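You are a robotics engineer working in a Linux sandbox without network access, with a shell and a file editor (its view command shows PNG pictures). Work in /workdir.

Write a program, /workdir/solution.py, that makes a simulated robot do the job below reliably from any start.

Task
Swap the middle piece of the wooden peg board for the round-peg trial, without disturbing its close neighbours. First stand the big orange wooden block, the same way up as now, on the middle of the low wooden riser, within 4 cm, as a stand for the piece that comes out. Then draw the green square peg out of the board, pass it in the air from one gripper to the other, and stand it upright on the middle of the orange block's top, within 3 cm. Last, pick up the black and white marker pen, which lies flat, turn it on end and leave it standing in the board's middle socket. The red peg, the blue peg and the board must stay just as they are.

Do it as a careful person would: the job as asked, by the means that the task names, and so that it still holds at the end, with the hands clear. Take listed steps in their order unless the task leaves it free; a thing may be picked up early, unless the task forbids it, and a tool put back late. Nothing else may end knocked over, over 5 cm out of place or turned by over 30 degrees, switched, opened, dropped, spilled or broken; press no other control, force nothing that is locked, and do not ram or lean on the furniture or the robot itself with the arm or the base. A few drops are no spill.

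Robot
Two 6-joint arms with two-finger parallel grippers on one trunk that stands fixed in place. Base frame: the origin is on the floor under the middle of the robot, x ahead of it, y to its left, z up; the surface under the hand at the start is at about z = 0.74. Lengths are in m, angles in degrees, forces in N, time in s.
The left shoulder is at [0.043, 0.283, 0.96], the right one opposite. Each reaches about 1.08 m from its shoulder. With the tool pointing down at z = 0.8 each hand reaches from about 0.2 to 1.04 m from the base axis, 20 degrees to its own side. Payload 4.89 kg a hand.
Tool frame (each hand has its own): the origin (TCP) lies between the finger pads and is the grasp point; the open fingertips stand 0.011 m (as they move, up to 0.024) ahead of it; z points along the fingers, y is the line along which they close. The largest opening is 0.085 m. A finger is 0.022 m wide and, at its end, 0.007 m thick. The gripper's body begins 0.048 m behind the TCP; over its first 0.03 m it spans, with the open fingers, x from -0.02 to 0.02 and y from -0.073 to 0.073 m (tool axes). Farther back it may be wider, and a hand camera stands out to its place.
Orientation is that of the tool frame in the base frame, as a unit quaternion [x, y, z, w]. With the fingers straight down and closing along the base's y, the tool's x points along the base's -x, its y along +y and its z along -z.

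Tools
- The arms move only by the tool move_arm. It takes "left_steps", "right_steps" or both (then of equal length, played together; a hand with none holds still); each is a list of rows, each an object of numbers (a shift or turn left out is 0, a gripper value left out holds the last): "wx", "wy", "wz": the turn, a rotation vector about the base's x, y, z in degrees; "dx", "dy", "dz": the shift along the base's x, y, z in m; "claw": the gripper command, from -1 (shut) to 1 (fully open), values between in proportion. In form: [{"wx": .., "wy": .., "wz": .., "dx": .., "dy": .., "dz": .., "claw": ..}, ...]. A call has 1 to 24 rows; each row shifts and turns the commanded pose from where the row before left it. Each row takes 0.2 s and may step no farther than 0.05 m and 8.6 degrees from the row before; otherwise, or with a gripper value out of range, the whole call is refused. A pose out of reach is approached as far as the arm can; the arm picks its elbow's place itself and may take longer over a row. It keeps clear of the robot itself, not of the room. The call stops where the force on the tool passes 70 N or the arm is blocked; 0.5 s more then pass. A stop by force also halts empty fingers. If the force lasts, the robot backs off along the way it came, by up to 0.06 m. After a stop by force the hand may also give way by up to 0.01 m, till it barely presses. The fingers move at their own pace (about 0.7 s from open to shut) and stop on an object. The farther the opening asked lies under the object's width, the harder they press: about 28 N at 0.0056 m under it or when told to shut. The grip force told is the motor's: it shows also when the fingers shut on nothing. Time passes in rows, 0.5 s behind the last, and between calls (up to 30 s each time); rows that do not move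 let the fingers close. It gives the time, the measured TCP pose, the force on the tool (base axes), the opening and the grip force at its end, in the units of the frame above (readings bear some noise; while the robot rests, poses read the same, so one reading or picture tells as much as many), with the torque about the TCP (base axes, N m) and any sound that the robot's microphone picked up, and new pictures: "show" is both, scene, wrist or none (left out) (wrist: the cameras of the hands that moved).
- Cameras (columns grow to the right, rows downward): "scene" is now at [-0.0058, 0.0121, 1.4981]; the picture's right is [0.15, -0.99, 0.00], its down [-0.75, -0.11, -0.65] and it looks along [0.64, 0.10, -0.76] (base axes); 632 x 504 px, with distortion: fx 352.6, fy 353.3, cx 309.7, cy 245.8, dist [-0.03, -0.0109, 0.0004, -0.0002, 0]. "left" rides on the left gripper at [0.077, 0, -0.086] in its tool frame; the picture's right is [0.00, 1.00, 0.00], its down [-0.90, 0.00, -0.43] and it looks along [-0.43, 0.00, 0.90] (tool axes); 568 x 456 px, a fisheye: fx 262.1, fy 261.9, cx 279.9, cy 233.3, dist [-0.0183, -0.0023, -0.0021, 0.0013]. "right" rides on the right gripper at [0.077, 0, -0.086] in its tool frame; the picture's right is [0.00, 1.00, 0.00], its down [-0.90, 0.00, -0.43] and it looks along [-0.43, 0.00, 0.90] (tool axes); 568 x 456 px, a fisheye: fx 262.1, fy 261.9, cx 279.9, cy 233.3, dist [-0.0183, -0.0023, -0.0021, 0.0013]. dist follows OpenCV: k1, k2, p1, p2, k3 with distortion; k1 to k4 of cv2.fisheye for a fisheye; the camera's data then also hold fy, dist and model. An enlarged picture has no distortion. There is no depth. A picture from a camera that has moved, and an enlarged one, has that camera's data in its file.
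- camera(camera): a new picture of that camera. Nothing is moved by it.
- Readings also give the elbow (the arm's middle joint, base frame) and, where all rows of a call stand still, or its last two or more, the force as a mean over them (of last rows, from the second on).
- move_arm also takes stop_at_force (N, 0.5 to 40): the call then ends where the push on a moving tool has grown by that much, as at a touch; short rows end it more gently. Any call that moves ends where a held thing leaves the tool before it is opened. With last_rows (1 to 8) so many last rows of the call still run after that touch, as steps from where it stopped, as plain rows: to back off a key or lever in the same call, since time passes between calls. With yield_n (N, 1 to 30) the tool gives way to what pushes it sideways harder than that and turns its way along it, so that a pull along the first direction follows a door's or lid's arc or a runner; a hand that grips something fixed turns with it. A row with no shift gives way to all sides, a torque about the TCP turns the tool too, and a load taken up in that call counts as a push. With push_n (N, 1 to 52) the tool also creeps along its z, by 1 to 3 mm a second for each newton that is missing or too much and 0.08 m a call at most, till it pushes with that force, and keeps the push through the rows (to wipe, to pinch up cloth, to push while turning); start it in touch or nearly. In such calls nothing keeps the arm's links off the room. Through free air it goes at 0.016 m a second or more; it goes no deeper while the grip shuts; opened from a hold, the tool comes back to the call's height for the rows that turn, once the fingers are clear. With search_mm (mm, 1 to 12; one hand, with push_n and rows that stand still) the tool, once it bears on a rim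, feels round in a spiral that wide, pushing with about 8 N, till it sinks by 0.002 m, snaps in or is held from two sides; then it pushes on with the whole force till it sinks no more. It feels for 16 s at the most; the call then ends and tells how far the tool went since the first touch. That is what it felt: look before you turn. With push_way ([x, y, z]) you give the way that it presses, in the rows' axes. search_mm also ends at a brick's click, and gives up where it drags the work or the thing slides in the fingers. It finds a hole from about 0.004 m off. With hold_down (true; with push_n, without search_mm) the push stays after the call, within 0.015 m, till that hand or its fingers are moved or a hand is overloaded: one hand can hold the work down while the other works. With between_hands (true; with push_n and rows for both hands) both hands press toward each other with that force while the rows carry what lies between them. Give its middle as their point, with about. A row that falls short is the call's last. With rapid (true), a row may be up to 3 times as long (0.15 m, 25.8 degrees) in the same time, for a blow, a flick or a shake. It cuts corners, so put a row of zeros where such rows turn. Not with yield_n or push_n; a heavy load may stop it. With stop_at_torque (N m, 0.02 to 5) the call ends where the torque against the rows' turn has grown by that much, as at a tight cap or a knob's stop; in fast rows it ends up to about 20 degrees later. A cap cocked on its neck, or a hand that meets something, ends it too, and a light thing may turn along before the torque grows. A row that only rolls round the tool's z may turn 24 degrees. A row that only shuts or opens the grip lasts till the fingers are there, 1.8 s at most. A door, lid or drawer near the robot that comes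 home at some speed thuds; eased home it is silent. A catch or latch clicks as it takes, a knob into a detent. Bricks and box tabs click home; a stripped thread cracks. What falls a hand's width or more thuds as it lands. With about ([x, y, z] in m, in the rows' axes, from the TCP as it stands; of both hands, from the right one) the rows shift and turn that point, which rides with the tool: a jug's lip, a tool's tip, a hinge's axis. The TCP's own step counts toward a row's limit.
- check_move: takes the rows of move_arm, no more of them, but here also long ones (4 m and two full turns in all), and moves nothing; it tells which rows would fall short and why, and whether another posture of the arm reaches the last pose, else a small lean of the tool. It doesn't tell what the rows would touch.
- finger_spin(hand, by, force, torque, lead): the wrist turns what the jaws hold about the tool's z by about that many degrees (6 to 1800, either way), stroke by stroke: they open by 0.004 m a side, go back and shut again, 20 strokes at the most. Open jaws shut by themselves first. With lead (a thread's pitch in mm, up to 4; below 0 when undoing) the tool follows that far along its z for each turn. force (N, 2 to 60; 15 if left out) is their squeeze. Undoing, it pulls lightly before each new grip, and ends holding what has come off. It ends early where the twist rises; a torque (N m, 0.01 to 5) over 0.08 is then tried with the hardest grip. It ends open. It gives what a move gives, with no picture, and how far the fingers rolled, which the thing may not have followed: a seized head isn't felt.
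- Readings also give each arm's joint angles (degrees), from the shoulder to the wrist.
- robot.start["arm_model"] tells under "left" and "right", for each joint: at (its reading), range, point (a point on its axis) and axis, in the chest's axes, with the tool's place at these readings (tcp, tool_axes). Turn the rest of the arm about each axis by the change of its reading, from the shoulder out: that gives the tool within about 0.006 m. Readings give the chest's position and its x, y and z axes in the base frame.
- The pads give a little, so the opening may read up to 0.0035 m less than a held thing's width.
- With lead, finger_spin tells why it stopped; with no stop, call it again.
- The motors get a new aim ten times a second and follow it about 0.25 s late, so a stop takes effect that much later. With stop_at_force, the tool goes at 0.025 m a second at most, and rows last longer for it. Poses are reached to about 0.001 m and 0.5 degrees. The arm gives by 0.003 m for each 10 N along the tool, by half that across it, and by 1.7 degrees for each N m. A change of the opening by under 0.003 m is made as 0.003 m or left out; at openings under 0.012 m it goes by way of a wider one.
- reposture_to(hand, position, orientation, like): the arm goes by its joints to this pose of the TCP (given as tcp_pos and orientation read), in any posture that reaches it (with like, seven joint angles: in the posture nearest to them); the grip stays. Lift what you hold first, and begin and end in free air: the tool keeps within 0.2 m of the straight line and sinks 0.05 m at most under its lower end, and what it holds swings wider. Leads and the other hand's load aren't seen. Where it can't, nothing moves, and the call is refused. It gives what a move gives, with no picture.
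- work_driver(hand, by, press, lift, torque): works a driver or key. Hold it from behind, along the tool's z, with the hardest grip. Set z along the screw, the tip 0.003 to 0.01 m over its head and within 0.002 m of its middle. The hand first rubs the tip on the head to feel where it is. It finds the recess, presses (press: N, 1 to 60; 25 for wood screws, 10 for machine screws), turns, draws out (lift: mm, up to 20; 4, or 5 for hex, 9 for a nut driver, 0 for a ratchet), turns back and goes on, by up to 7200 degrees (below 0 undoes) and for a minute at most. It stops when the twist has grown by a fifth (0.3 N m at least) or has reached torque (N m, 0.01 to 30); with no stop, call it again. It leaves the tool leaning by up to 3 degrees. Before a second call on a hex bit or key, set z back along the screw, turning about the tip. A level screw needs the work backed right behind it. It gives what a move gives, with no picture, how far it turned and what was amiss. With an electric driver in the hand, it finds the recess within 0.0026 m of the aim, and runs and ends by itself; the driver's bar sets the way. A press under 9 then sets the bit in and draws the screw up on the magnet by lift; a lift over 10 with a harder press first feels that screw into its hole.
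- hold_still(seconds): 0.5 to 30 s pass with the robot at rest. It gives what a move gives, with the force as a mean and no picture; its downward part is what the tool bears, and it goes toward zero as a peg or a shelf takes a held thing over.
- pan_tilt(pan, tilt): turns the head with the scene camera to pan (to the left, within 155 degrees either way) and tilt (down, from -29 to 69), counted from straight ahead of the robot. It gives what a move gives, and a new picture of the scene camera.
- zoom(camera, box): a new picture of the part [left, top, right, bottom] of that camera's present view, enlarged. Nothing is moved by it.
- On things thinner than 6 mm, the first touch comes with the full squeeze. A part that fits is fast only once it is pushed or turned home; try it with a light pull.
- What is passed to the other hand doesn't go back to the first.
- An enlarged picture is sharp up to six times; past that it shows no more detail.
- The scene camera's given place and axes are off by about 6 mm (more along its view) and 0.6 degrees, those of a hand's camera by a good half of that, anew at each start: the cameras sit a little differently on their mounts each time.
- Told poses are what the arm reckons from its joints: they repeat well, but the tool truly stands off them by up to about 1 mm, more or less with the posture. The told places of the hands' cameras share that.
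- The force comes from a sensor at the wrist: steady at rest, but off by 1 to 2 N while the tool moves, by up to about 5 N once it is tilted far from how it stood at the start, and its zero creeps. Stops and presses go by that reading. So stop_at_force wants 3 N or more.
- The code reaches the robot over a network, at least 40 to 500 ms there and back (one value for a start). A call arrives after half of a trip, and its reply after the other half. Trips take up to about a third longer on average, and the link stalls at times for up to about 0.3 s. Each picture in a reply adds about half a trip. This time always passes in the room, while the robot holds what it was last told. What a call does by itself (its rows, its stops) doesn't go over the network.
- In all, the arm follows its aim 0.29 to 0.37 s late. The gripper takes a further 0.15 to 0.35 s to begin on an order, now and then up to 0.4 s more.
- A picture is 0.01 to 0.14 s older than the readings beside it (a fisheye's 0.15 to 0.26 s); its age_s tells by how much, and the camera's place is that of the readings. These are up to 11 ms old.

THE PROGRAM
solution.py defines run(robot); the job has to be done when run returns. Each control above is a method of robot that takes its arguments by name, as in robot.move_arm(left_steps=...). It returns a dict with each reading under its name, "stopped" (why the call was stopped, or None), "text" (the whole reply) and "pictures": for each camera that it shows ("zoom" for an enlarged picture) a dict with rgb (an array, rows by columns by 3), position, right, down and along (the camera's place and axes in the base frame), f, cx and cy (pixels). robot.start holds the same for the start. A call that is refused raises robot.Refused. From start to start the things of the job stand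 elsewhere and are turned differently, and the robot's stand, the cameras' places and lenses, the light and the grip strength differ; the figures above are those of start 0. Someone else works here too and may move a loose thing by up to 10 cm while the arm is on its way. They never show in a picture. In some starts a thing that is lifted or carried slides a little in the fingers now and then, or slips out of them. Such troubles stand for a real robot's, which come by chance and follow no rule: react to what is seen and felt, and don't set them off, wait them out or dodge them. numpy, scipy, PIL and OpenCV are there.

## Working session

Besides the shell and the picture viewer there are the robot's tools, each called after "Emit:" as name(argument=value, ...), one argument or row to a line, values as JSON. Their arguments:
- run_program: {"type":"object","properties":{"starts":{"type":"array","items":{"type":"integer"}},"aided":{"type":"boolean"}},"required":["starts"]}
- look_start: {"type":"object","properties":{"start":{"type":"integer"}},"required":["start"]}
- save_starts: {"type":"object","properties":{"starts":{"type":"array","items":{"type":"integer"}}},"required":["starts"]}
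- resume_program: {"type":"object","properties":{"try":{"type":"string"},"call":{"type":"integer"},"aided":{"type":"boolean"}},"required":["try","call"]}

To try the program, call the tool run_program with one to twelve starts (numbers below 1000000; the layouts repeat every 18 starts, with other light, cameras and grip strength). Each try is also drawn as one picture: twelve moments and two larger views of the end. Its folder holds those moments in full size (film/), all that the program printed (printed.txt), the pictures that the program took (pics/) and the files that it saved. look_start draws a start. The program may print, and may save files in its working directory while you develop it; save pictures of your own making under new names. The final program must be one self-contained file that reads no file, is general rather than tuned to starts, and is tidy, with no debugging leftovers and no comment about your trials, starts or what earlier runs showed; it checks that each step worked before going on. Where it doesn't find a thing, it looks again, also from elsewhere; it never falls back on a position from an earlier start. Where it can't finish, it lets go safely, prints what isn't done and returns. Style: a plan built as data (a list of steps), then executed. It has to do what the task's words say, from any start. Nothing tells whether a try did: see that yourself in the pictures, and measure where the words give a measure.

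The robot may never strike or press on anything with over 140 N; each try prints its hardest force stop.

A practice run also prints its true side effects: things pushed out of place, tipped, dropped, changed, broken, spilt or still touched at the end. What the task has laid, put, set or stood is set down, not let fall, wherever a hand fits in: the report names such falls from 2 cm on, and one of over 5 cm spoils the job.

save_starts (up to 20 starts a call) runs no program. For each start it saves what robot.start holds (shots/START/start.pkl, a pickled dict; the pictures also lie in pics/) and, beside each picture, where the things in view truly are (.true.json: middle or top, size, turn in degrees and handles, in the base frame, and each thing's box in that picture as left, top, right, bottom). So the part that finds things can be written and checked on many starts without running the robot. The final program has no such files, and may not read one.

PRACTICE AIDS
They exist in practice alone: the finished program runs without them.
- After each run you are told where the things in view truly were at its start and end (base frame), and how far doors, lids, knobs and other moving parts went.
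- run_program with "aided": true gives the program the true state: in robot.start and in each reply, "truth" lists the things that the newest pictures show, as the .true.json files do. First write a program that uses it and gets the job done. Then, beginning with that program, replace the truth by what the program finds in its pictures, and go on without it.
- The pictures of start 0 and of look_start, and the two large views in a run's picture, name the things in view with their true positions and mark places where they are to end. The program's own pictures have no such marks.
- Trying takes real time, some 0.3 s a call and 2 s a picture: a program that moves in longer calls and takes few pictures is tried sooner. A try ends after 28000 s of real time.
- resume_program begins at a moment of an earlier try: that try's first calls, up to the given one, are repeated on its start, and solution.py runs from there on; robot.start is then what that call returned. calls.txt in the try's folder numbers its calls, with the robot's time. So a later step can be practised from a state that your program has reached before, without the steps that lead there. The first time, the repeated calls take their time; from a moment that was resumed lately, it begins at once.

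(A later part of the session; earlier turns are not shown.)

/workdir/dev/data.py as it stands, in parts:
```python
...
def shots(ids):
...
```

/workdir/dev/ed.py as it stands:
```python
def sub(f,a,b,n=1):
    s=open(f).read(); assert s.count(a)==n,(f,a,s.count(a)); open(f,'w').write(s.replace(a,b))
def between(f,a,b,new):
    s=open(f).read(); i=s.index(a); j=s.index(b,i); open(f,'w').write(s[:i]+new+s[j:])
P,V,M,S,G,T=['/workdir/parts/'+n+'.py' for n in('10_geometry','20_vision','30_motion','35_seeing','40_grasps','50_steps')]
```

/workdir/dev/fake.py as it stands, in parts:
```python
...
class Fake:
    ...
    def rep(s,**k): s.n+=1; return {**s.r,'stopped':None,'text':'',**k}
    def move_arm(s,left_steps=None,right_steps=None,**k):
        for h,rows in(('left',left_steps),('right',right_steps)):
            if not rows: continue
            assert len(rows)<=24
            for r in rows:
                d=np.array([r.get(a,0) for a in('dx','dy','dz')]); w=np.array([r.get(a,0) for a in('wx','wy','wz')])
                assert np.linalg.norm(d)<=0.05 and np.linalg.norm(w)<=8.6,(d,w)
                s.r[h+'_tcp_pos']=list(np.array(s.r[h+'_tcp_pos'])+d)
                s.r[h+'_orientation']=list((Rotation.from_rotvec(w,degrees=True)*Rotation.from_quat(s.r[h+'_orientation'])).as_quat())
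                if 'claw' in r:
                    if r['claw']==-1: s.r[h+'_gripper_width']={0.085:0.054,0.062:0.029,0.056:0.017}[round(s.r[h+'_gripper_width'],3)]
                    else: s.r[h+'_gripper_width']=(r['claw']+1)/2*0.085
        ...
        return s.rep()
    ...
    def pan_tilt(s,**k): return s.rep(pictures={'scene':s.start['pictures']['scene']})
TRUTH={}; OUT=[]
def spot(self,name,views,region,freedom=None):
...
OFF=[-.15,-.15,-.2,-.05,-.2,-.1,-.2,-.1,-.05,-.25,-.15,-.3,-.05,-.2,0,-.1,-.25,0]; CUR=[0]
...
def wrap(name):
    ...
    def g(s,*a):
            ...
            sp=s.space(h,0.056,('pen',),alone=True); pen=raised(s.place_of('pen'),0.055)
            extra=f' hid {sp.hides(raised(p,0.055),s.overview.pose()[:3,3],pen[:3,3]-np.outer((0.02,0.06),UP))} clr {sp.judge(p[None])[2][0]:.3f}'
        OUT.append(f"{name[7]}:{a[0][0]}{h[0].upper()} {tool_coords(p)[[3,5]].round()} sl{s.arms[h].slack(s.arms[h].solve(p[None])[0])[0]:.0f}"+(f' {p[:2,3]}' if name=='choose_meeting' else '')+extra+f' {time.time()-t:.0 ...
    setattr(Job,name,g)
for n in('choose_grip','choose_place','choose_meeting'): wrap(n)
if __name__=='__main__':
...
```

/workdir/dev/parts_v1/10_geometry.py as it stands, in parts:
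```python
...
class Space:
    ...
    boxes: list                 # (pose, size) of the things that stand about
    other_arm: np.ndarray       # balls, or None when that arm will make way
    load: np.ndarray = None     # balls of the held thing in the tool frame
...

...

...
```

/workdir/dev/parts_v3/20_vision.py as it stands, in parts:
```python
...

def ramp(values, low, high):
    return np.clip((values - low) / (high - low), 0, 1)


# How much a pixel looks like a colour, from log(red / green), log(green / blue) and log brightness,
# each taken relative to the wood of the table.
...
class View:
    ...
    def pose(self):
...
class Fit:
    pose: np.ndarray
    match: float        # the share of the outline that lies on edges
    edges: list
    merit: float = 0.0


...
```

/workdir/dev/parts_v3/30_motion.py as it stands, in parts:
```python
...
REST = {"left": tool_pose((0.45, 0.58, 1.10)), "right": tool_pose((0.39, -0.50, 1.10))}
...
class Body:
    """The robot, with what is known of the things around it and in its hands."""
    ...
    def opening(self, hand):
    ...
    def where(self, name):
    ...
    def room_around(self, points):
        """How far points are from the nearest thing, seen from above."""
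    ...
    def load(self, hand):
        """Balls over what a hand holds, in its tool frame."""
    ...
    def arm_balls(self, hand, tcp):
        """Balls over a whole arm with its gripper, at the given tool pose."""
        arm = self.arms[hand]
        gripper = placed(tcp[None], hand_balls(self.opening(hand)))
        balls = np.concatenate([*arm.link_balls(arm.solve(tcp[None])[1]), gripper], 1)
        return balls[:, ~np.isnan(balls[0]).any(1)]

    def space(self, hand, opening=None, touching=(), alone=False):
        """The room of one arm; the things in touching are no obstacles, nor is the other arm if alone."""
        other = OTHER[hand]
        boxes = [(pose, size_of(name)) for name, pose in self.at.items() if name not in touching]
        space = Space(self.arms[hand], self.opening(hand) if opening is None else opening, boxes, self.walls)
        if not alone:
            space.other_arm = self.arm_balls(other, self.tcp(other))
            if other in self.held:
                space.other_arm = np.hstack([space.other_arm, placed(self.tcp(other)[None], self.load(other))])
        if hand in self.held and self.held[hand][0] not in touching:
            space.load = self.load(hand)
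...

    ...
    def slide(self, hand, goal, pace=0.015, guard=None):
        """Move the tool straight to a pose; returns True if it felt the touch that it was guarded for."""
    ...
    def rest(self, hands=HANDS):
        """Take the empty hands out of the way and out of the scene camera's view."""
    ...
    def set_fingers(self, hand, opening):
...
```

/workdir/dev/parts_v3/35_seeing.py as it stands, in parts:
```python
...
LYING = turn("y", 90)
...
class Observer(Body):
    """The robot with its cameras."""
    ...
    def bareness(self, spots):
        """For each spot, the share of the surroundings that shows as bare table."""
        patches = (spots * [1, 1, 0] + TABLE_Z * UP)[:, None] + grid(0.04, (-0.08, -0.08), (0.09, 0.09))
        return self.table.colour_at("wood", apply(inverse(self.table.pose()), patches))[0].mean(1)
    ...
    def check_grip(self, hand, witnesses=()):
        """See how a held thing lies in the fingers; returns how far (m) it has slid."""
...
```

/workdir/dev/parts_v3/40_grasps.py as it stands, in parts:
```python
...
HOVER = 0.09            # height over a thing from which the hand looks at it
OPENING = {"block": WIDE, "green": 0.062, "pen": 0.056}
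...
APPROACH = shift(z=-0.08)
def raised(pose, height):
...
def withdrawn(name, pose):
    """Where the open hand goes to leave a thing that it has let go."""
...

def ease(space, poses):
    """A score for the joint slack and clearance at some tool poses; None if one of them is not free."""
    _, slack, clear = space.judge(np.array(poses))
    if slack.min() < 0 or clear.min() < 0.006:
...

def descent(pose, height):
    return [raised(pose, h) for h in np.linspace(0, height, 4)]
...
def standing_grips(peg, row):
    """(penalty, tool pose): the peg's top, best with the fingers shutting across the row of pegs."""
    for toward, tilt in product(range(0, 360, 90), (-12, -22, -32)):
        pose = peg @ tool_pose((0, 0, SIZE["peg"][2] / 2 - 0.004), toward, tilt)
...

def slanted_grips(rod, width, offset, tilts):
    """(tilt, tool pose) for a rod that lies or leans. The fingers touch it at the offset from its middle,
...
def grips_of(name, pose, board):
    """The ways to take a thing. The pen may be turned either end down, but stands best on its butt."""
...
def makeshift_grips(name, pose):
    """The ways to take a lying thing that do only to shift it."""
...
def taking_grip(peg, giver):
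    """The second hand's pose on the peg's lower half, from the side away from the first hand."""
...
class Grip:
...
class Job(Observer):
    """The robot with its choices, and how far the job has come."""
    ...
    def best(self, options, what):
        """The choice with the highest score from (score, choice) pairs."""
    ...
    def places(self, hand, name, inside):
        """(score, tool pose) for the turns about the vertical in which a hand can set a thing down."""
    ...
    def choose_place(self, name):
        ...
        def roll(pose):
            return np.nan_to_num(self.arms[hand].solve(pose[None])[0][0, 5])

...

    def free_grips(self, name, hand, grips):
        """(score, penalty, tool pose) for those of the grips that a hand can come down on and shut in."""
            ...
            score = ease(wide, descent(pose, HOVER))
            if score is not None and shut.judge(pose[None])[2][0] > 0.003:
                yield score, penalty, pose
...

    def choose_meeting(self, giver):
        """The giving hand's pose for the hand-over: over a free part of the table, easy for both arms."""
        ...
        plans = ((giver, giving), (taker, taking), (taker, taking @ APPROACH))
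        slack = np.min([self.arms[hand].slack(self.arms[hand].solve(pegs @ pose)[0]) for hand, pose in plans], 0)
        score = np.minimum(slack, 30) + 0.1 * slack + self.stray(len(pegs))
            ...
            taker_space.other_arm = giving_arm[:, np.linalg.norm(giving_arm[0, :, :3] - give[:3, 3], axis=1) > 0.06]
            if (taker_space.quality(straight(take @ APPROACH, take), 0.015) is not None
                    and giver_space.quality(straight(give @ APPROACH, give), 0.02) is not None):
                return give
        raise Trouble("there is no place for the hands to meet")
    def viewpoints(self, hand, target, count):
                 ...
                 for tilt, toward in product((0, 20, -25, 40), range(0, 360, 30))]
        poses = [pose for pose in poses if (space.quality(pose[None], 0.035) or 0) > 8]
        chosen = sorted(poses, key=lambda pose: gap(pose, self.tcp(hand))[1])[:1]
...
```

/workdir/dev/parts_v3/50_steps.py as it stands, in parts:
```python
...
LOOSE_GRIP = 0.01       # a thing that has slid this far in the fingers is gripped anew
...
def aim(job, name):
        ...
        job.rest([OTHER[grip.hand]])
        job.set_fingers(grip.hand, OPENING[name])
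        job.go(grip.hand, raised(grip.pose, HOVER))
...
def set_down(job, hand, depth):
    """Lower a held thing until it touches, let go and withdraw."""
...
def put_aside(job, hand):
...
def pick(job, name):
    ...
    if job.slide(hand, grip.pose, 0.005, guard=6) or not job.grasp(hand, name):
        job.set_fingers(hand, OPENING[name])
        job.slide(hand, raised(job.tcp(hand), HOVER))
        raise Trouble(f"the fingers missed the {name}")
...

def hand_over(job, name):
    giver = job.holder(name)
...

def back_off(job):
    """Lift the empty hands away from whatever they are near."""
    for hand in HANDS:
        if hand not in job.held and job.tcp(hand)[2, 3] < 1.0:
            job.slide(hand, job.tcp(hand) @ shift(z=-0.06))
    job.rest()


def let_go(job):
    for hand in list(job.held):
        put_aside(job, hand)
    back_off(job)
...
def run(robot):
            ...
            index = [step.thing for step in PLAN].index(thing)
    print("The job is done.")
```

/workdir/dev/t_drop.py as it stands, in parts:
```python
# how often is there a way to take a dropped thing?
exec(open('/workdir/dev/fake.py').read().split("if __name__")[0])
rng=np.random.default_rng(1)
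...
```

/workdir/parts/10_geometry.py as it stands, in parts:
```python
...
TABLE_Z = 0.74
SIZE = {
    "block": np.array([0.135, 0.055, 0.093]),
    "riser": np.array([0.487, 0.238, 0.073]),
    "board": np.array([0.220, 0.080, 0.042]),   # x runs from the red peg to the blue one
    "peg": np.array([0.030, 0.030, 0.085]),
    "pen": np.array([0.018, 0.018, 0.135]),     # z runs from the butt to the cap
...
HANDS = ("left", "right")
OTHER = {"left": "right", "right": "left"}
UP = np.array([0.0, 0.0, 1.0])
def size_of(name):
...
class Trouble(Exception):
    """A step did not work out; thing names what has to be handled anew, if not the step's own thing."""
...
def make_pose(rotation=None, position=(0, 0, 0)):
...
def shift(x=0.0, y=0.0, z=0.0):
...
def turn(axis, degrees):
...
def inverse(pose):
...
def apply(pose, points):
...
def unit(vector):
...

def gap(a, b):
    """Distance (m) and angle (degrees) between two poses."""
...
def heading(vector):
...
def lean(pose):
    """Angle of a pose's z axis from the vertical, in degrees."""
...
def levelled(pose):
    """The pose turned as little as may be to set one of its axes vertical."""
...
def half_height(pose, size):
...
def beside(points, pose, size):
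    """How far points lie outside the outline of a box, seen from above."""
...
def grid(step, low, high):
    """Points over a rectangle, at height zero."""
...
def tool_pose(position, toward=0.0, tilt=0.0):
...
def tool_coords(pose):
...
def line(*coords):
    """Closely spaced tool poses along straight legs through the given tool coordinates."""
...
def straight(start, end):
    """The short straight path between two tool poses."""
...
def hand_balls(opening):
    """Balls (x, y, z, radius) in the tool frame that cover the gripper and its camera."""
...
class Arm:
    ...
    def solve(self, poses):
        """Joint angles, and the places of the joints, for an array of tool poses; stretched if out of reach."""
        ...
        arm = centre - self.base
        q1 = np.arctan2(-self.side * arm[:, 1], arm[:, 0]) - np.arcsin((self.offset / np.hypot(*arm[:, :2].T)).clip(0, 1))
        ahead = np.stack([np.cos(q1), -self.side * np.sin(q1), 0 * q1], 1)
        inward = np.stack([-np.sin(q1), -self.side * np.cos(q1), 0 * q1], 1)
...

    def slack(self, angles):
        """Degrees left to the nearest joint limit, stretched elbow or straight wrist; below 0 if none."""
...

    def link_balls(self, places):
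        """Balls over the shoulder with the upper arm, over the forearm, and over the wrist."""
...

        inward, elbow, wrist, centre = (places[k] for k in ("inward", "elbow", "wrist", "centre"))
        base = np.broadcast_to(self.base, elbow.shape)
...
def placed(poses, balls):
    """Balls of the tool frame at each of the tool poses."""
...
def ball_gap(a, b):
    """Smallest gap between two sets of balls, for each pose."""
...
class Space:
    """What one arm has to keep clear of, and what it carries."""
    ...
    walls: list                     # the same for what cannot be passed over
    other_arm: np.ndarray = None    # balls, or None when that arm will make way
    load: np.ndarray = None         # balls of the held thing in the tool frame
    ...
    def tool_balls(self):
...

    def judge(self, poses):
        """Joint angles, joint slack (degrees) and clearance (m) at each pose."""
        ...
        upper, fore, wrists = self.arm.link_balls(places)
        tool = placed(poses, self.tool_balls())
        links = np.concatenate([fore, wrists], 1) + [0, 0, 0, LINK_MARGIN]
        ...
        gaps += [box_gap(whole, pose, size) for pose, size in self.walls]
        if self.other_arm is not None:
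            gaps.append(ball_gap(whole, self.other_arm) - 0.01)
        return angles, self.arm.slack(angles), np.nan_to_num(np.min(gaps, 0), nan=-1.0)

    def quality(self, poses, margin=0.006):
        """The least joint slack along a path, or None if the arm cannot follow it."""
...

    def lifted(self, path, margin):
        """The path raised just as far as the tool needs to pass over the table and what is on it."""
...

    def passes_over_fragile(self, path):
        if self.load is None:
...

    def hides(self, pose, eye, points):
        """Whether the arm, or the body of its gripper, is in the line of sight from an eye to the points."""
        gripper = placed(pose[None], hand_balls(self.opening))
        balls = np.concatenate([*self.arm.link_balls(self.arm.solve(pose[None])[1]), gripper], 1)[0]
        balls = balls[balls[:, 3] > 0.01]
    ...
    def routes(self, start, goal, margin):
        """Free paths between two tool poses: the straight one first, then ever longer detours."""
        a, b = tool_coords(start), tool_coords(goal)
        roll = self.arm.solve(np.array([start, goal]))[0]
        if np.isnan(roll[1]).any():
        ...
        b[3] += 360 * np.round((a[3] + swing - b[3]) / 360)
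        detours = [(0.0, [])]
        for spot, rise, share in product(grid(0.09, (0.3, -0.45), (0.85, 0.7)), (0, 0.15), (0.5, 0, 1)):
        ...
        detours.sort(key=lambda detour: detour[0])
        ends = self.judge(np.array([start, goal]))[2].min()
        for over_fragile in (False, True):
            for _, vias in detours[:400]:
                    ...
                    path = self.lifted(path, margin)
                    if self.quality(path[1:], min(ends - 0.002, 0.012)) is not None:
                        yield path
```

```bash
cd /workdir && python3 - <<'EOF'
exec(open('dev/ed.py').read())
sub(P,'''        q1 = np.arctan2(-self.side * arm[:, 1], arm[:, 0]) - np.arcsin((self.offset / np.hypot(*arm[:, :2].T)).clip(0, 1))
''','''        skew = np.arcsin((self.offset / np.hypot(arm[:, 0], arm[:, 1])).clip(0, 1))
        q1 = np.arctan2(-self.side * arm[:, 1], arm[:, 0]) - skew
''')
between(P,'''    def slack(self, angles):''','''    def link_balls''','''    def slack(self, poses):
        """Degrees left to the nearest joint limit, stretched elbow or straight wrist; below 0 if none."""
        angles = self.solve(poses)[0]
        room = np.minimum(angles - self.limits[:, 0], self.limits[:, 1] - angles).min(1)
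        return np.minimum.reduce([room, angles[:, 2] - 10, angles[:, 4] - 12, 165 - angles[:, 4]])

''')
sub(P,'''    def link_balls(self, places):''','''    def link_balls(self, poses):''')
sub(P,'''        inward, elbow, wrist, centre = (places[k]''','''        places = self.solve(poses)[1]
        inward, elbow, wrist, centre = (places[k]''')
between(P,'''    def judge(self, poses):''','''        tool = placed(poses, self.tool_balls())''','''    def clearance(self, poses):
        """The least gap (m) between the arm and anything else, at each tool pose."""
        upper, fore, wrists = self.arm.link_balls(poses)
''')
between(P,'''        return angles, self.arm.slack(angles), np.nan_to_num''','''    def lifted''','''        return np.min(gaps, 0)

    def free(self, path, margin):
        """Whether the arm can follow a path smoothly, with that much clearance."""
        jump = np.abs(np.diff(self.arm.solve(path)[0], axis=0)).max(initial=0)
        return jump <= 25 and self.arm.slack(path).min() >= 0 and self.clearance(path).min() >= margin

''')
sub(P,'''np.concatenate([*self.arm.link_balls(self.arm.solve(pose[None])[1]), gripper], 1)[0]''','''np.concatenate([*self.arm.link_balls(pose[None]), gripper], 1)[0]''')
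between(P,'''        roll = self.arm.solve(np.array([start, goal]))[0]''','''        detours = [(0.0, [])]''','''        ends = np.array([start, goal])
        change = np.diff(self.arm.solve(ends)[0], axis=0)[0]
        b[3] += 360 * np.round((a[3] + self.arm.side * (change[5] - change[0]) - b[3]) / 360)
''')
sub(P,'''        ends = self.judge(np.array([start, goal]))[2].min()
''','''        clearance = min(self.clearance(ends).min() - 0.002, 0.012)
''')
sub(P,'''                    if self.quality(path[1:], min(ends - 0.002, 0.012)) is not None:
''','''                    eased = 1 + np.argmax(self.arm.slack(path[1:9]) >= 0)   # it may have to leave a tight posture first
                    if self.free(path[eased:], clearance):
''')
between(M,'''        arm = self.arms[hand]
        gripper = placed(tcp[None]''','''    def space(''','''        gripper = placed(tcp[None], hand_balls(self.opening(hand)))
        return np.concatenate([*self.arms[hand].link_balls(tcp[None]), gripper], 1)

''')
between(G,'''    _, slack, clear = space.judge(np.array(poses))''','''def descent''','''    poses = np.array(poses)
    slack = space.arm.slack(poses).min()
    clear = space.clearance(poses).min() if slack >= 0 else 0.0
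    return min(slack, 25) + 0.02 * slack + 500 * min(clear, 0.02) if clear >= 0.006 else None


''')
sub(G,'''return np.nan_to_num(self.arms[hand].solve(pose[None])[0][0, 5])''','''return self.arms[hand].solve(pose[None])[0][0, 5]''')
sub(G,'''shut.judge(pose[None])[2][0] > 0.003''','''shut.clearance(pose[None])[0] > 0.003''')
sub(G,'''self.arms[hand].slack(self.arms[hand].solve(pegs @ pose)[0])''','''self.arms[hand].slack(pegs @ pose)''')
between(G,'''            if (taker_space.quality(''','''                return give''','''            if (taker_space.free(straight(take @ APPROACH, take), 0.015)
                    and giver_space.free(straight(give, give @ APPROACH), 0.02)):
''')
sub(G,'''if (space.quality(pose[None], 0.035) or 0) > 8]''','''if space.free(pose[None], 0.035) and space.arm.slack(pose[None])[0] > 8]''')
between(T,'''def back_off(job):''','''def let_go''','''def back_off(job):
    """Lift the empty hands away from whatever they are near."""
    for hand in HANDS:
        tcp, space = job.tcp(hand), job.space(hand)
        ways = [pose for pose in (tcp @ shift(z=-0.06), raised(tcp, 0.04)) if space.free(pose[None], 0.003)]
        if hand not in job.held and tcp[2, 3] < 1.0 and ways:
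            job.slide(hand, ways[0])
    job.rest()


''')
EOF
sed -i 's/sp.judge(p\[None\])\[2\]\[0\]/sp.clearance(p[None])[0]/; s/s.arms\[h\].slack(s.arms\[h\].solve(p\[None\])\[0\])/s.arms[h].slack(p[None])/' dev/fake.py
cat > dev/mc.py <<'EOF'
# planner Monte Carlo with things falling out of the hand
import sys,io,contextlib,traceback
args=sys.argv[1:]; __name__='x'
exec(open('/workdir/dev/fake.py').read())
ST={}
def landing(job,name,hand,rng):
    P=job.where(name); size=size_of(name)
    lying=name=='pen' or (name=='green' and rng.random()<(0.9 if hand==job.taker else 0.3))
    yaw=heading(P[:3,2])+rng.normal()*25 if name=='pen' else heading(P[:3,0])+rng.normal()*8
    if name=='green' and lying: yaw=rng.uniform(0,360)
    R=turn('z',yaw)@(LYING if lying else np.eye(4))
    c=P[:3,3]+np.r_[rng.normal(size=2)*0.012,0]+(R[:3,2]*0.05 if name=='green' and lying else 0)
    for r in np.arange(0,0.2,0.004):
        for a in rng.permutation(16):
            p=c+r*np.array([np.cos(a*.3927),np.sin(a*.3927),0]); Q=shift(*p)@R
            pts=apply(Q,np.array(list(product(*[np.linspace(-s/2,s/2,7) for s in size]))))
            level=TABLE_Z; ok=True
            for n,B in job.at.items():
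                d=beside(pts,B,size_of(n))
                if n=='riser' and beside(p[None],B,size_of(n)-.03)[0]<1e-4: level=B[2,3]+size_of(n)[2]/2
                elif d.min()<0.002: ok=False
            if ok: Q[2,3]=level+half_height(Q,size); return Q
_ma=Fake.move_arm
def move_arm(s,left_steps=None,right_steps=None,**k):
    job=ST['job']; h='left' if left_steps else 'right'; rows=left_steps or right_steps
    if ST.get('travel') and h in job.held and ST['drops']:
        name=job.held[h][0]; key=name+('T' if name=='green' and job.taker==h else '')
        if ST['drops'][0]==key:
            ST['count']-=len(rows)
            if ST['count']<0:
                r=_ma(s,**{h+'_steps':rows[:max(1,len(rows)+ST['count'])]}); job.reading.update(r)
                TRUTH[name]=landing(job,name,h,ST['rng']); s.r[h+'_gripper_width']=0.001
                ST['log'].append(f"{key}{h[0]} {TRUTH[name][:3,3].round(3).tolist()} hd {heading(TRUTH[name][:3,2]):.0f} ln {lean(TRUTH[name]):.0f}")
                ST['drops'].pop(0); ST['count']=ST['rng'].integers(3,24); return s.rep(stopped='left')
    return _ma(s,left_steps,right_steps,**k)
Fake.move_arm=move_arm
_tr=Body.travel
def travel(s,*a):
    ST['travel']=True
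    try: return _tr(s,*a)
    finally: ST['travel']=False
Body.travel=travel
_init=Job.__init__
def init(s,r): _init(s,r); ST['job']=s
Job.__init__=init
Observer.bareness=lambda s,p:((p[:,1]>-.24+OFF[CUR[0]])&(p[:,0]>.3)&((p[:,1]<.42+OFF[CUR[0]])|(p[:,0]<.5)))*1.0
if len(args)>2: seeds=[int(a) for a in args[1:]]
else: seeds=range(int(args[0]),int(args[1]))
for seed in seeds:
    rng=np.random.default_rng(seed); (i,s,T),=shots([seed%18]); CUR[0]=i
    drops=[d for d in('block','green','greenT','pen') if rng.random()<.6]
    ST.update(drops=drops,count=rng.integers(3,24),rng=rng,log=[])
    TRUTH.clear(); TRUTH.update(T); OUT.clear(); t=time.time(); f=Fake(s); o=io.StringIO()
    with contextlib.redirect_stdout(o):
        try: run(f)
        except Exception: traceback.print_exc(file=o)
    lines=[l for l in o.getvalue().splitlines() if 'slipped' not in l and l!='The job is done.']
    print(seed,'OK' if 'job is done' in o.getvalue() else 'FAIL',f'{time.time()-t:.0f}s',*((ST['log'],dict(Counter(l.split(': ')[-1][:70] for l in lines))) if lines else ()),flush=True)
EOF
(python3 dev/mc.py 0 36 > dev/mc_a.txt 2>&1 & python3 dev/mc.py 36 72 > dev/mc_b.txt 2>&1; wait); cat dev/mc_a.txt dev/mc_b.txt | grep -v 's$' | cut -c1-400; cat dev/mc_a.txt dev/mc_b.txt | grep -c OK
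```

```text
12 OK 6s ['blockl [0.551, 0.002, 0.786] hd 0 ln 0', 'greenTl [0.845, 0.045, 0.855] hd 0 ln 0', 'penl [0.541, 0.225, 0.749] hd -75 ln 90'] {'the pen lay awkwardly and has been shifted': 1}
15 OK 6s ['greenTl [0.762, 0.066, 0.755] hd 124 ln 90', 'penl [0.463, 0.428, 0.749] hd 59 ln 90'] {'the green lay awkwardly and has been shifted': 1}
19 OK 8s ['blockr [0.48, -0.185, 0.786] hd 0 ln 0', 'greenTr [0.749, 0.032, 0.755] hd -30 ln 90', 'penr [0.424, -0.009, 0.749] hd 146 ln 90'] {'the green lay awkwardly and has been shifted': 1}
23 OK 7s ['greenTr [0.605, 0.235, 0.755] hd 78 ln 90', 'penl [0.362, 0.306, 0.749] hd -127 ln 90'] {'the green lay awkwardly and has been shifted': 1}
24 OK 8s ['blockr [0.479, -0.145, 0.786] hd 0 ln 0', 'greenl [0.568, 0.116, 0.782] hd 0 ln 0', 'greenTr [0.694, 0.061, 0.755] hd -99 ln 90', 'penr [0.532, -0.013, 0.749] hd 70 ln 90'] {'the green lay awkwardly and has been shifted': 1}
27 OK 7s ['greenl [0.466, -0.052, 0.782] hd 0 ln 0', 'greenTr [0.812, -0.246, 0.828] hd -38 ln 90', 'penl [0.368, -0.121, 0.749] hd -98 ln 90'] {'the green lay awkwardly and has been shifted': 1}
29 OK 9s ['blockr [0.593, -0.306, 0.786] hd 0 ln 0', 'greenl [0.491, 0.137, 0.782] hd 0 ln 0', 'greenTl [0.798, -0.242, 0.828] hd -12 ln 90', 'penl [0.451, -0.048, 0.749] hd 107 ln 90'] {'the green lay awkwardly and has been shifted': 1}
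32 OK 9s ['blockl [0.641, -0.012, 0.786] hd 0 ln 0', 'greenr [0.479, 0.161, 0.782] hd 0 ln 0', 'greenTr [0.636, -0.099, 0.755] hd -66 ln 90', 'penl [0.504, 0.154, 0.749] hd 92 ln 90'] {'the green lay awkwardly and has been shifted': 1}
37 OK 5s ['greenTr [0.579, 0.164, 0.755] hd 23 ln 90'] {'the green lay awkwardly and has been shifted': 1}
39 FAIL 12s ['blockl [0.691, 0.06, 0.786] hd 0 ln 0', 'greenr [0.655, 0.03, 0.782] hd 0 ln 0', 'greenTl [0.539, -0.096, 0.755] hd -159 ln 90', 'penl [0.507, 0.188, 0.749] hd -93 ln 90'] {'there is no way to take the pen': 8, 'pick up the marker pen; stand the pen in the middle socket; take the h': 1}
41 OK 7s ['greenTr [0.603, 0.028, 0.755] hd -143 ln 90'] {'the green lay awkwardly and has been shifted': 1}
43 FAIL 5s ['greenr [0.55, 0.097, 0.755] hd 95 ln 90', 'greenTl [1.064, 0.072, 0.828] hd -1 ln 90'] {'there is no way to take the green': 7, 'draw the green peg out of the board; pass the peg to the other gripper': 1}
46 FAIL 8s ['greenl [0.546, -0.14, 0.755] hd -81 ln 90'] {'there is no way to take the green': 8, 'draw the green peg out of the board; pass the peg to the other gripper': 1}
49 OK 5s ['blockr [0.658, -0.198, 0.786] hd 0 ln 0', 'greenl [0.768, 0.041, 0.755] hd 14 ln 90', 'greenTr [0.677, -0.115, 0.755] hd 82 ln 90'] {'the green lay awkwardly and has been shifted': 1}
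50 OK 4s ['greenTl [0.871, -0.021, 0.828] hd -160 ln 90'] {'the green lay awkwardly and has been shifted': 1}
54 OK 8s ['blockr [0.606, -0.238, 0.786] hd 0 ln 0', 'greenr [0.582, -0.109, 0.755] hd -115 ln 90', 'greenTl [0.676, 0.127, 0.755] hd -67 ln 90', 'penl [0.722, 0.038, 0.822] hd -76 ln 90'] {'the green lay awkwardly and has been shifted': 1}
55 OK 6s ['greenTr [0.727, 0.101, 0.755] hd -19 ln 90', 'penr [0.497, -0.024, 0.749] hd 141 ln 90'] {'the green lay awkwardly and has been shifted': 1}
57 FAIL 7s ['greenr [0.648, 0.141, 0.755] hd -99 ln 90'] {'there is no way to take the green': 8, 'draw the green peg out of the board; pass the peg to the other gripper': 1}
60 OK 7s ['blockr [0.663, -0.241, 0.786] hd 0 ln 0', 'greenl [0.604, 0.169, 0.755] hd 40 ln 90', 'greenTr [0.63, 0.25, 0.755] hd 72 ln 90'] {'the green lay awkwardly and has been shifted': 1}
64 FAIL 9s ['greenl [0.472, 0.031, 0.755] hd -135 ln 90', 'greenTr [0.848, -0.101, 0.828] hd -39 ln 90'] {'the green lay awkwardly and has been shifted': 7, 'draw the green peg out of the board; pass the peg to the other gripper': 1}
67
```

```bash
cd /workdir && python3 - <<'EOF'
exec(open('dev/ed.py').read())
between(P,'''    def passes_over_fragile(self, path):''','''    def hides(''','''    def risk(self, stations):
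        """How long a detour (m) is worth making to keep the load from passing over or near fragile things."""
        if self.load is None:
            return 0.0
        balls = placed(line(*stations), self.load)
        away = np.min([beside(balls, pose, size) - balls[..., 3] for pose, size in self.fragile], (0, 2))
        return 0.15 * (ramp(-away, -0.11, 0) ** 3).sum()

''')
sub(P,'''"""Free paths between two tool poses: the straight one first, then ever longer detours."""''','''"""Free paths between two tool poses, straight or by way of one more, the shortest and safest first."""''')
s=open(P).read(); i=s.index("        detours = [(0.0, [])]")
open(P,'w').write(s[:i]+'''        ways = [(np.linalg.norm(b[:3] - a[:3]) - 0.01, (a, b))]
        for spot, rise, share in product(grid(0.09, (0.3, -0.45), (0.85, 0.7)), (0, 0.15), (0.5, 0, 1)):
            via = a + share * (b - a)
            via[:3] = spot + (min(a[2], b[2]) + rise) * UP
            legs = np.linalg.norm(via[:3] - a[:3]) + np.linalg.norm(b[:3] - via[:3])
            ways.append((legs + 4 * rise + 0.3 * abs(share - 0.5), (a, via, b)))
        clearance = min(self.clearance(ends).min() - 0.002, 0.012)
        for _, stations in sorted(ways, key=lambda way: way[0] + self.risk(way[1]))[:400]:
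            path = self.lifted(line(*stations), margin)
            eased = 1 + np.argmax(self.arm.slack(path[1:9]) >= 0)   # the arm may have to leave a tight posture first
            if self.free(path[eased:], clearance):
                yield path
''')
sub(V,'''def ramp(values, low, high):
    return np.clip((values - low) / (high - low), 0, 1)


''','')
sub(P,'''def gap(a, b):''','''def ramp(values, low, high):
    return np.clip((values - low) / (high - low), 0, 1)


def gap(a, b):''')
# grips carry their opening
sub(G,'''    pose: np.ndarray
    makeshift: bool = False''','''    pose: np.ndarray
    opening: float
    makeshift: bool = False''')
sub(G,'''def ease(space, poses):''','''def ease(space, poses, margin=0.006):''')
sub(G,'''if clear >= 0.006 else None''','''if clear >= margin else None''')
between(G,'''    def free_grips(''','''    def choose_meeting''','''    def free_grips(self, name, hand, grips, opening, margin):
        """(score, penalty, tool pose) for those of the grips that a hand can come down on and shut in."""
        wide, shut = (self.space(hand, width, (name,), alone=True) for width in (opening, size_of(name).min()))
        for penalty, pose in grips:
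            score = ease(wide, descent(pose, HOVER), margin)
            if score is not None and shut.clearance(pose[None])[0] > 0.003:
                yield score, penalty, pose

    def good_grips(self, name, thing):
        """(score, grip) for the grips on a thing with which it can be set down at its place later."""
        to_pass, grips = name == "green" and not self.taker, grips_of(name, thing, self.at["board"])
        for hand in (self.taker,) if name == "green" and self.taker else HANDS:
            for take, penalty, pose in self.free_grips(name, hand, grips, OPENING[name], 0.006):
                last_hand, last_grip = (OTHER[hand], taking_grip(thing, pose)) if to_pass else (hand, pose)
                puts = [score for score, _ in self.places(last_hand, name, inverse(last_grip) @ thing)]
                if puts:
                    reach = thing[:2, 3] - self.arms[hand].base[:2]
                    bonus = 5 * pose[:2, 2] @ unit(reach) if to_pass else -3 * np.linalg.norm(reach)
                    yield min(take, max(puts)) - penalty + bonus, Grip(hand, pose, OPENING[name])

    def poor_grips(self, name):
        """(score, grip) for the grips that only do to shift a thing, with the fingers barely open if need be."""
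        grips, least = makeshift_grips(name, self.at[name]), size_of(name).min() + 0.009
        for hand, opening in product(HANDS, np.linspace(least, OPENING[name], 3)):
            bonus = 60 * (name == "green" and hand == self.taker) + 500 * opening
            for score, penalty, pose in self.free_grips(name, hand, grips, opening, 0.002):
                yield score - penalty + bonus, Grip(hand, pose, opening, makeshift=True)

    def choose_grip(self, name):
        return self.best(list(self.good_grips(name, self.at[name])) or list(self.poor_grips(name)), f"take the {name}")

    def choose_spot(self, hand):
        """The tool pose that sets a held thing on a near, bare part of the table where it can be taken again."""
        name, inside = self.held[hand]
        thing, size = levelled(self.where(name)), size_of(name)
        spots = grid(0.05, (0.35, -0.4), (0.8, 0.6)) + UP * (TABLE_Z + half_height(thing, size))
        spots = spots[(self.room_around(spots) > size.max() / 2 + 0.05) & (self.bareness(spots) > 0.8)]
        spots = spots[np.argsort(np.linalg.norm(spots - thing[:3, 3], axis=1) - self.bareness(spots))]
        space = self.space(hand, OPENING[name], (name,), alone=True)
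        for least, spot, yaw in product((30, 12), spots, (0, 45, -45, 90, -90, 135, -135, 180)):
            aside = shift(*spot) @ turn("z", yaw) @ make_pose(thing[:3, :3])
            pose = aside @ inverse(inside)
            if ((ease(space, [*descent(pose, HOVER), withdrawn(name, pose)]) or 0) > least
                    and any(score > least - 25 for score, _ in self.good_grips(name, aside))):
                return pose
        raise Trouble(f"there is no room to put the {name} aside")

''')
sub(S,'''grid(0.04, (-0.08, -0.08), (0.09, 0.09))''','''grid(0.01, (-0.08, -0.08), (0.081, 0.081))''')
sub(T,'''job.set_fingers(grip.hand, OPENING[name])''','''job.set_fingers(grip.hand, grip.opening)''')
between(T,'''        job.set_fingers(hand, OPENING[name])
        job.slide(hand, raised(job.tcp(hand), HOVER))''','''def hand_over''','''        job.set_fingers(hand, grip.opening)
        job.slide(hand, raised(job.tcp(hand), HOVER))
        raise Trouble(f"the fingers missed the {name}")
    job.slide(hand, raised(job.tcp(hand), lift), 0.008)
    slid = job.check_grip(hand)
    if grip.makeshift:
        put_aside(job, hand)
        raise Trouble(f"the {name} lay awkwardly and has been shifted")
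    if slid > LOOSE_GRIP:
        set_down(job, hand, lift)
        raise Trouble(f"the {name} slid in the fingers")


''')
s=open('dev/fake.py').read()
s=s.replace("{0.085:0.054,0.062:0.029,0.056:0.017}[round(s.r[h+'_gripper_width'],3)]","size_of(NOW[0]).min()-.001")
s=s.replace("TRUTH={}; OUT=[]","""TRUTH={}; OUT=[]; NOW=[None]; _g=Body.grasp
def grasp(s,h,n): NOW[0]=n; return _g(s,h,n)
Body.grasp=grasp
_rel=Body.release
def release(s,h,o):
    n=s.held[h][0]; _rel(s,h,o)
    if n in s.at and s.room_around(s.at[n][None,:3,3])[0]<1 and min(beside(s.at[n][None,:3,3],s.at[k],size_of(k))[0] for k in('board','riser'))>.02: s.at[n][2,3]=TABLE_Z+half_height(s.at[n],size_of(n))
Body.release=release""")
open('dev/fake.py','w').write(s)
EOF
(python3 dev/mc.py 0 36 > dev/mc_a.txt 2>&1 & python3 dev/mc.py 36 72 > dev/mc_b.txt 2>&1; wait); cat dev/mc_a.txt dev/mc_b.txt | grep -v 's$' | grep -v "OK.*{'the [a-z]* lay awkwardly and has been shifted': 1}" | cut -c1-400; cat dev/mc_a.txt dev/mc_b.txt | grep -c OK;  cat dev/mc_a.txt dev/mc_b.txt | awk '{print $3}' | sort -n | tr '\n' ' '
```

```text
29 FAIL 114s ['blockr [0.622, -0.34, 0.786] hd 0 ln 0', 'greenl [0.491, 0.137, 0.782] hd 0 ln 0', 'greenTl [0.798, -0.242, 0.828] hd -12 ln 90'] {'the green lay awkwardly and has been shifted': 1, 'the left arm has no free route': 6, 'draw the green peg out of the board; pass the peg to the other gripper': 1}
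39 FAIL 19s ['blockl [0.639, -0.04, 0.786] hd 0 ln 0', 'greenr [0.725, 0.091, 0.782] hd 0 ln 0', 'greenTr [0.712, -0.032, 0.755] hd -159 ln 90', 'penl [0.507, 0.188, 0.749] hd -93 ln 90'] {'the green lay awkwardly and has been shifted': 1, 'there is no way to take the pen': 8, 'pick up the marker pen; stand the pen in the middle socket; take the h': 1}
43 FAIL 7s ['greenr [0.55, 0.097, 0.755] hd 95 ln 90', 'greenTl [1.064, 0.072, 0.828] hd -1 ln 90'] {'there is no way to take the green': 7, 'draw the green peg out of the board; pass the peg to the other gripper': 1}
65 OK 58s ['blockr [0.692, -0.313, 0.786] hd 0 ln 0', 'greenl [0.487, 0.084, 0.782] hd 0 ln 0', 'greenTl [0.57, -0.277, 0.782] hd 0 ln 0', 'penl [0.318, 0.192, 0.749] hd 168 ln 90'] {'there is no room to put the green aside': 1}
69
4s 4s 4s 5s 5s 5s 5s 5s 5s 5s 5s 5s 5s 5s 5s 6s 6s 6s 6s 6s 6s 6s 6s 6s 6s 6s 6s 7s 7s 7s 7s 7s 7s 7s 7s 7s 7s 7s 7s 7s 7s 8s 8s 8s 8s 8s 8s 8s 8s 9s 9s 9s 9s 9s 9s 9s 10s 10s 10s 10s 10s 10s 10s 11s 11s 11s 11s 13s 14s 19s 58s 114s 
```

```bash
cd /workdir && cat >> dev/mc.py <<'EOF'
    if len(args)>2:
        print(o.getvalue()); print('\n'.join(OUT)); job=ST['job']
        print({n:p[:3,3].round(3).tolist() for n,p in job.at.items()},[ (h,tool_coords(job.tcp(h))) for h in HANDS],job.held.keys())
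EOF
sed -i "s/^for n in('choose_grip','choose_place','choose_meeting')/for n in('choose_grip','choose_place','choose_meeting','choose_spot')/; s/(f' {p\[:2,3\]}' if name=='choose_meeting' else '')/f' {p[:3,3]}'/" dev/fake.py
(python3 dev/mc.py x 29 39 > dev/mc_a.txt 2>&1 & python3 dev/mc.py x 65 43 > dev/mc_b.txt 2>&1; wait); cat dev/mc_a.txt dev/mc_b.txt | uniq | cut -c1-420 | grep -v "^[0-9]"
```

```text
stand the block on the middle of the riser: the block slipped out of the right hand
pass the peg to the other gripper: the green slipped out of the left hand
stand the peg on the middle of the block: the green slipped out of the left hand
draw the green peg out of the board: the green lay awkwardly and has been shifted
draw the green peg out of the board: the left arm has no free route
Not done: draw the green peg out of the board; pass the peg to the other gripper; stand the peg on the middle of the block; pick up the marker pen; stand the pen in the middle socket; take the hands clear and check the result

g:bR [-55.  -0.] sl29 [ 0.38 -0.14  0.81] 1s
p:bR [-70.  -0.] sl30 [ 0.9  -0.22  0.88] 0s
g:bR [115.  -0.] sl53 [ 0.62 -0.34  0.81] 1s
p:bR [110.  -0.] sl30 [ 0.9  -0.22  0.88] 0s
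g:gL [ 90. -12.] sl55 [ 0.58 -0.08  0.83] 0s
m:lL [ 80. -12.] sl40 [0.48 0.2  0.89] 0s
g:gR [177. -12.] sl41 [0.49 0.14 0.82] 0s
m:rR [-80. -12.] sl29 [ 0.4  -0.2   0.89] 0s
p:gL [-50.  65.] sl27 [ 0.89 -0.21  0.94] 0s
g:gL [-12.  30.] sl31 [ 0.77 -0.24  0.84] 1s
s:lL [33. 30.] sl29 [ 0.53 -0.32  0.77] 0s
{'board': [0.58, -0.082, 0.761], 'red': [0.58, -0.012, 0.794], 'blue': [0.58, -0.152, 0.794], 'riser': [0.896, -0.22, 0.776], 'pen': [0.291, 0.241, 0.749], 'block': [0.896, -0.22, 0.859], 'green': [0.55, -0.3, 0.755]} [('left', array([ 0.49, -0.34,  0.81, 32.8 ,  0.  , 30.  ])), ('right', array([ 0.39, -0.5 ,  1.1 , -0.  ,  0.  , -0.  ]))] dict_keys([])
stand the block on the middle of the riser: the block slipped out of the left hand
pass the peg to the other gripper: the green slipped out of the right hand
stand the peg on the middle of the block: the green slipped out of the right hand
draw the green peg out of the board: the green lay awkwardly and has been shifted
stand the pen in the middle socket: the pen slipped out of the left hand
pick up the marker pen: there is no way to take the pen
Not done: pick up the marker pen; stand the pen in the middle socket; take the hands clear and check the result

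g:bL [-37. -18.] sl60 [0.41 0.02 0.81] 1s
p:bL [120. -18.] sl33 [0.9  0.05 0.89] 0s
g:bL [-120.  -18.] sl57 [ 0.64 -0.04  0.81] 1s
p:bL [-160.  -18.] sl31 [0.9  0.05 0.89] 0s
g:gR [-90. -12.] sl48 [0.58 0.19 0.83] 1s
m:rR [  0. -12.] sl68 [ 0.64 -0.08  0.89] 0s
g:gL [-160.  -22.] sl33 [0.73 0.09 0.82] 1s
m:lL [ 50. -22.] sl57 [ 0.64 -0.08  0.89] 0s
p:gR [30. 65.] sl54 [0.89 0.04 0.94] 0s
g:gR [ 21. -10.] sl58 [ 0.7  -0.04  0.77] 1s
s:rR [ 21. -10.] sl67 [ 0.64 -0.06  0.77] 0s
g:gR [ 21. -25.] sl48 [ 0.67 -0.04  0.77] 0s
p:gR [-20.  65.] sl29 [0.88 0.05 0.97] 0s
g:pL [-87. -45.] sl28 [0.47 0.53 0.77] 1s
p:pL [-90.  45.] sl34 [0.58 0.2  0.83] hid False clr 0.022 0s
{'board': [0.58, 0.187, 0.761], 'red': [0.58, 0.257, 0.794], 'blue': [0.58, 0.117, 0.794], 'riser': [0.896, 0.049, 0.776], 'block': [0.896, 0.049, 0.859], 'green': [0.896, 0.049, 0.948], 'pen': [0.507, 0.188, 0.749]} [('left', array([ 0.45,  0.58,  1.1 , -0.  ,  0.  , -0.  ])), ('right', array([ 0.39, -0.5 ,  1.1 , -0.  ,  0.  ,  0.  ]))] dict_keys([])
stand the block on the middle of the riser: the block slipped out of the right hand
pass the peg to the other gripper: the green slipped out of the left hand
stand the peg on the middle of the block: the green slipped out of the left hand
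draw the green peg out of the board: there is no room to put the green aside
stand the pen in the middle socket: the pen slipped out of the left hand
The job is done.

g:bR [-55.  -0.] sl29 [ 0.38 -0.14  0.81] 1s
p:bR [-70.  -0.] sl30 [ 0.9  -0.22  0.88] 0s
g:bR [102.  -0.] sl66 [ 0.69 -0.31  0.81] 1s
p:bR [110.  -0.] sl30 [ 0.9  -0.22  0.88] 0s
g:gL [ 90. -12.] sl55 [ 0.58 -0.08  0.83] 1s
m:lL [ 80. -12.] sl40 [0.48 0.2  0.89] 0s
g:gR [161. -12.] sl55 [0.49 0.08 0.82] 0s
m:rR [-80. -12.] sl29 [ 0.4  -0.2   0.89] 0s
p:gL [-50.  65.] sl27 [ 0.89 -0.21  0.94] 0s
g:gL [-0. 50.] sl36 [ 0.56 -0.28  0.78] 3s
p:gL [-44.  50.] sl23 [ 0.89 -0.21  0.95] 0s
g:pL [ -3. -45.] sl37 [0.3  0.24 0.77] 1s
p:pL [-90.  45.] sl36 [ 0.58 -0.06  0.83] hid False clr 0.022 0s
g:pL [-12. -45.] sl47 [0.33 0.19 0.77] 1s
p:pL [-90.  45.] sl36 [ 0.58 -0.06  0.83] hid False clr 0.022 0s
{'board': [0.58, -0.082, 0.761], 'red': [0.58, -0.012, 0.794], 'blue': [0.58, -0.152, 0.794], 'riser': [0.896, -0.22, 0.776], 'block': [0.896, -0.22, 0.859], 'green': [0.896, -0.22, 0.948], 'pen': [0.58, -0.082, 0.82]} [('left', array([ 0.45,  0.58,  1.1 , -0.  ,  0.  , -0.  ])), ('right', array([ 0.39, -0.5 ,  1.1 ,  0.  ,  0.  , -0.  ]))] dict_keys([])
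pass the peg to the other gripper: the green slipped out of the right hand
stand the peg on the middle of the block: the green slipped out of the left hand
draw the green peg out of the board: there is no way to take the green
Not done: draw the green peg out of the board; pass the peg to the other gripper; stand the peg on the middle of the block; pick up the marker pen; stand the pen in the middle socket; take the hands clear and check the result

g:bL [ 13. -44.] sl57 [0.44 0.23 0.83] 0s
p:bL [130. -44.] sl27 [1.   0.04 0.9 ] 0s
g:gR [-90. -12.] sl45 [0.68 0.18 0.83] 1s
m:rR [-60. -12.] sl66 [ 0.56 -0.04  0.89] 0s
g:gR [-85. -45.] sl35 [0.55 0.07 0.77] 0s
m:rR [120.  45.] sl37 [ 0.57 -0.05  0.88] 0s
p:gL [-20.  65.] sl44 [0.99 0.04 0.94] 0s
{'board': [0.68, 0.179, 0.761], 'red': [0.68, 0.249, 0.794], 'blue': [0.68, 0.109, 0.794], 'riser': [0.996, 0.04, 0.776], 'pen': [0.409, 0.489, 0.749], 'block': [0.996, 0.04, 0.859], 'green': [1.064, 0.072, 0.828]} [('left', array([ 0.45,  0.58,  1.1 , -0.  ,  0.  , -0.  ])), ('right', array([ 0.39, -0.5 ,  1.1 , -0.  ,  0.  ,  0.  ]))] dict_keys([])
```

```bash
cd /workdir && python3 - <<'EOF'
exec(open('dev/ed.py').read())
between(M,'''    def space(self, hand''','''        if hand in self.held and self.held[hand][0] not in touching''','''    def space(self, hand, opening=None, touching=(), alone=False):
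        """The room of one arm. The things in touching are no obstacles; if alone, the other arm will have made way."""
        other = OTHER[hand]
        boxes = [(pose, size_of(name)) for name, pose in self.at.items() if name not in touching]
        other_arm = self.arm_balls(other, REST[other] if alone else self.tcp(other))
        if other in self.held and not alone:
            other_arm = np.hstack([other_arm, placed(self.tcp(other)[None], self.load(other))])
        space = Space(self.arms[hand], self.opening(hand) if opening is None else opening, boxes, self.walls, other_arm)
''')
sub(P,'''    other_arm: np.ndarray = None    # balls, or None when that arm will make way''','''    other_arm: np.ndarray           # balls''')
sub(P,'''        if self.other_arm is not None:
            gaps.append(ball_gap(whole, self.other_arm) - 0.01)
''','''        gaps.append(ball_gap(whole, self.other_arm) - 0.01)
''')
between(G,'''    for toward, tilt in product(range(0, 360, 90), (-12, -22, -32)):''','''def slanted_grips''','''    for toward, tilt in product(range(0, 360, 90), (-12, -22, -32, -48, 48)):
        steep = abs(tilt) < 40
        pose = peg @ tool_pose((0, 0, SIZE["peg"][2] / 2 - (0.004 if steep else 0.014)), toward, tilt)
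        yield (0.1 if steep else 0.4) * abs(tilt) + 30 * abs(pose[:3, 1] @ row), pose


''')
EOF
(python3 dev/mc.py 0 50 > dev/mc_a.txt 2>&1 & python3 dev/mc.py 50 100 > dev/mc_b.txt 2>&1; wait); cat dev/mc_a.txt dev/mc_b.txt | grep -v 's$' | grep -v "OK.*{'the [a-z]* lay awkwardly and has been shifted': 1}" | cut -c1-400; cat dev/mc_a.txt dev/mc_b.txt | grep -c OK;  cat dev/mc_a.txt dev/mc_b.txt | awk '{print $3}' | sort -n | tail -8| tr '\n' ' '
```

```text
39 FAIL 20s ['blockl [0.639, -0.04, 0.786] hd 0 ln 0', 'greenr [0.725, 0.091, 0.782] hd 0 ln 0', 'greenTr [0.722, -0.016, 0.755] hd -159 ln 90', 'penl [0.507, 0.188, 0.749] hd -93 ln 90'] {'the green lay awkwardly and has been shifted': 1, 'there is no way to take the pen': 8, 'pick up the marker pen; stand the pen in the middle socket; take the h': 1}
43 FAIL 7s ['greenr [0.55, 0.097, 0.755] hd 95 ln 90', 'greenTl [1.064, 0.072, 0.828] hd -1 ln 90'] {'there is no way to take the green': 7, 'draw the green peg out of the board; pass the peg to the other gripper': 1}
85 FAIL 15s ['blockr [0.379, -0.06, 0.786] hd 0 ln 0', 'greenl [0.612, 0.001, 0.755] hd -75 ln 90'] {'there is no way to take the green': 8, 'draw the green peg out of the board; pass the peg to the other gripper': 1}
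95 FAIL 16s ['blockr [0.433, -0.257, 0.786] hd 0 ln 0', 'greenTl [0.743, -0.185, 0.828] hd -94 ln 90'] {'there is no way to take the green': 8, 'draw the green peg out of the board; pass the peg to the other gripper': 1}
96
14s 15s 15s 15s 15s 16s 16s 20s 
```

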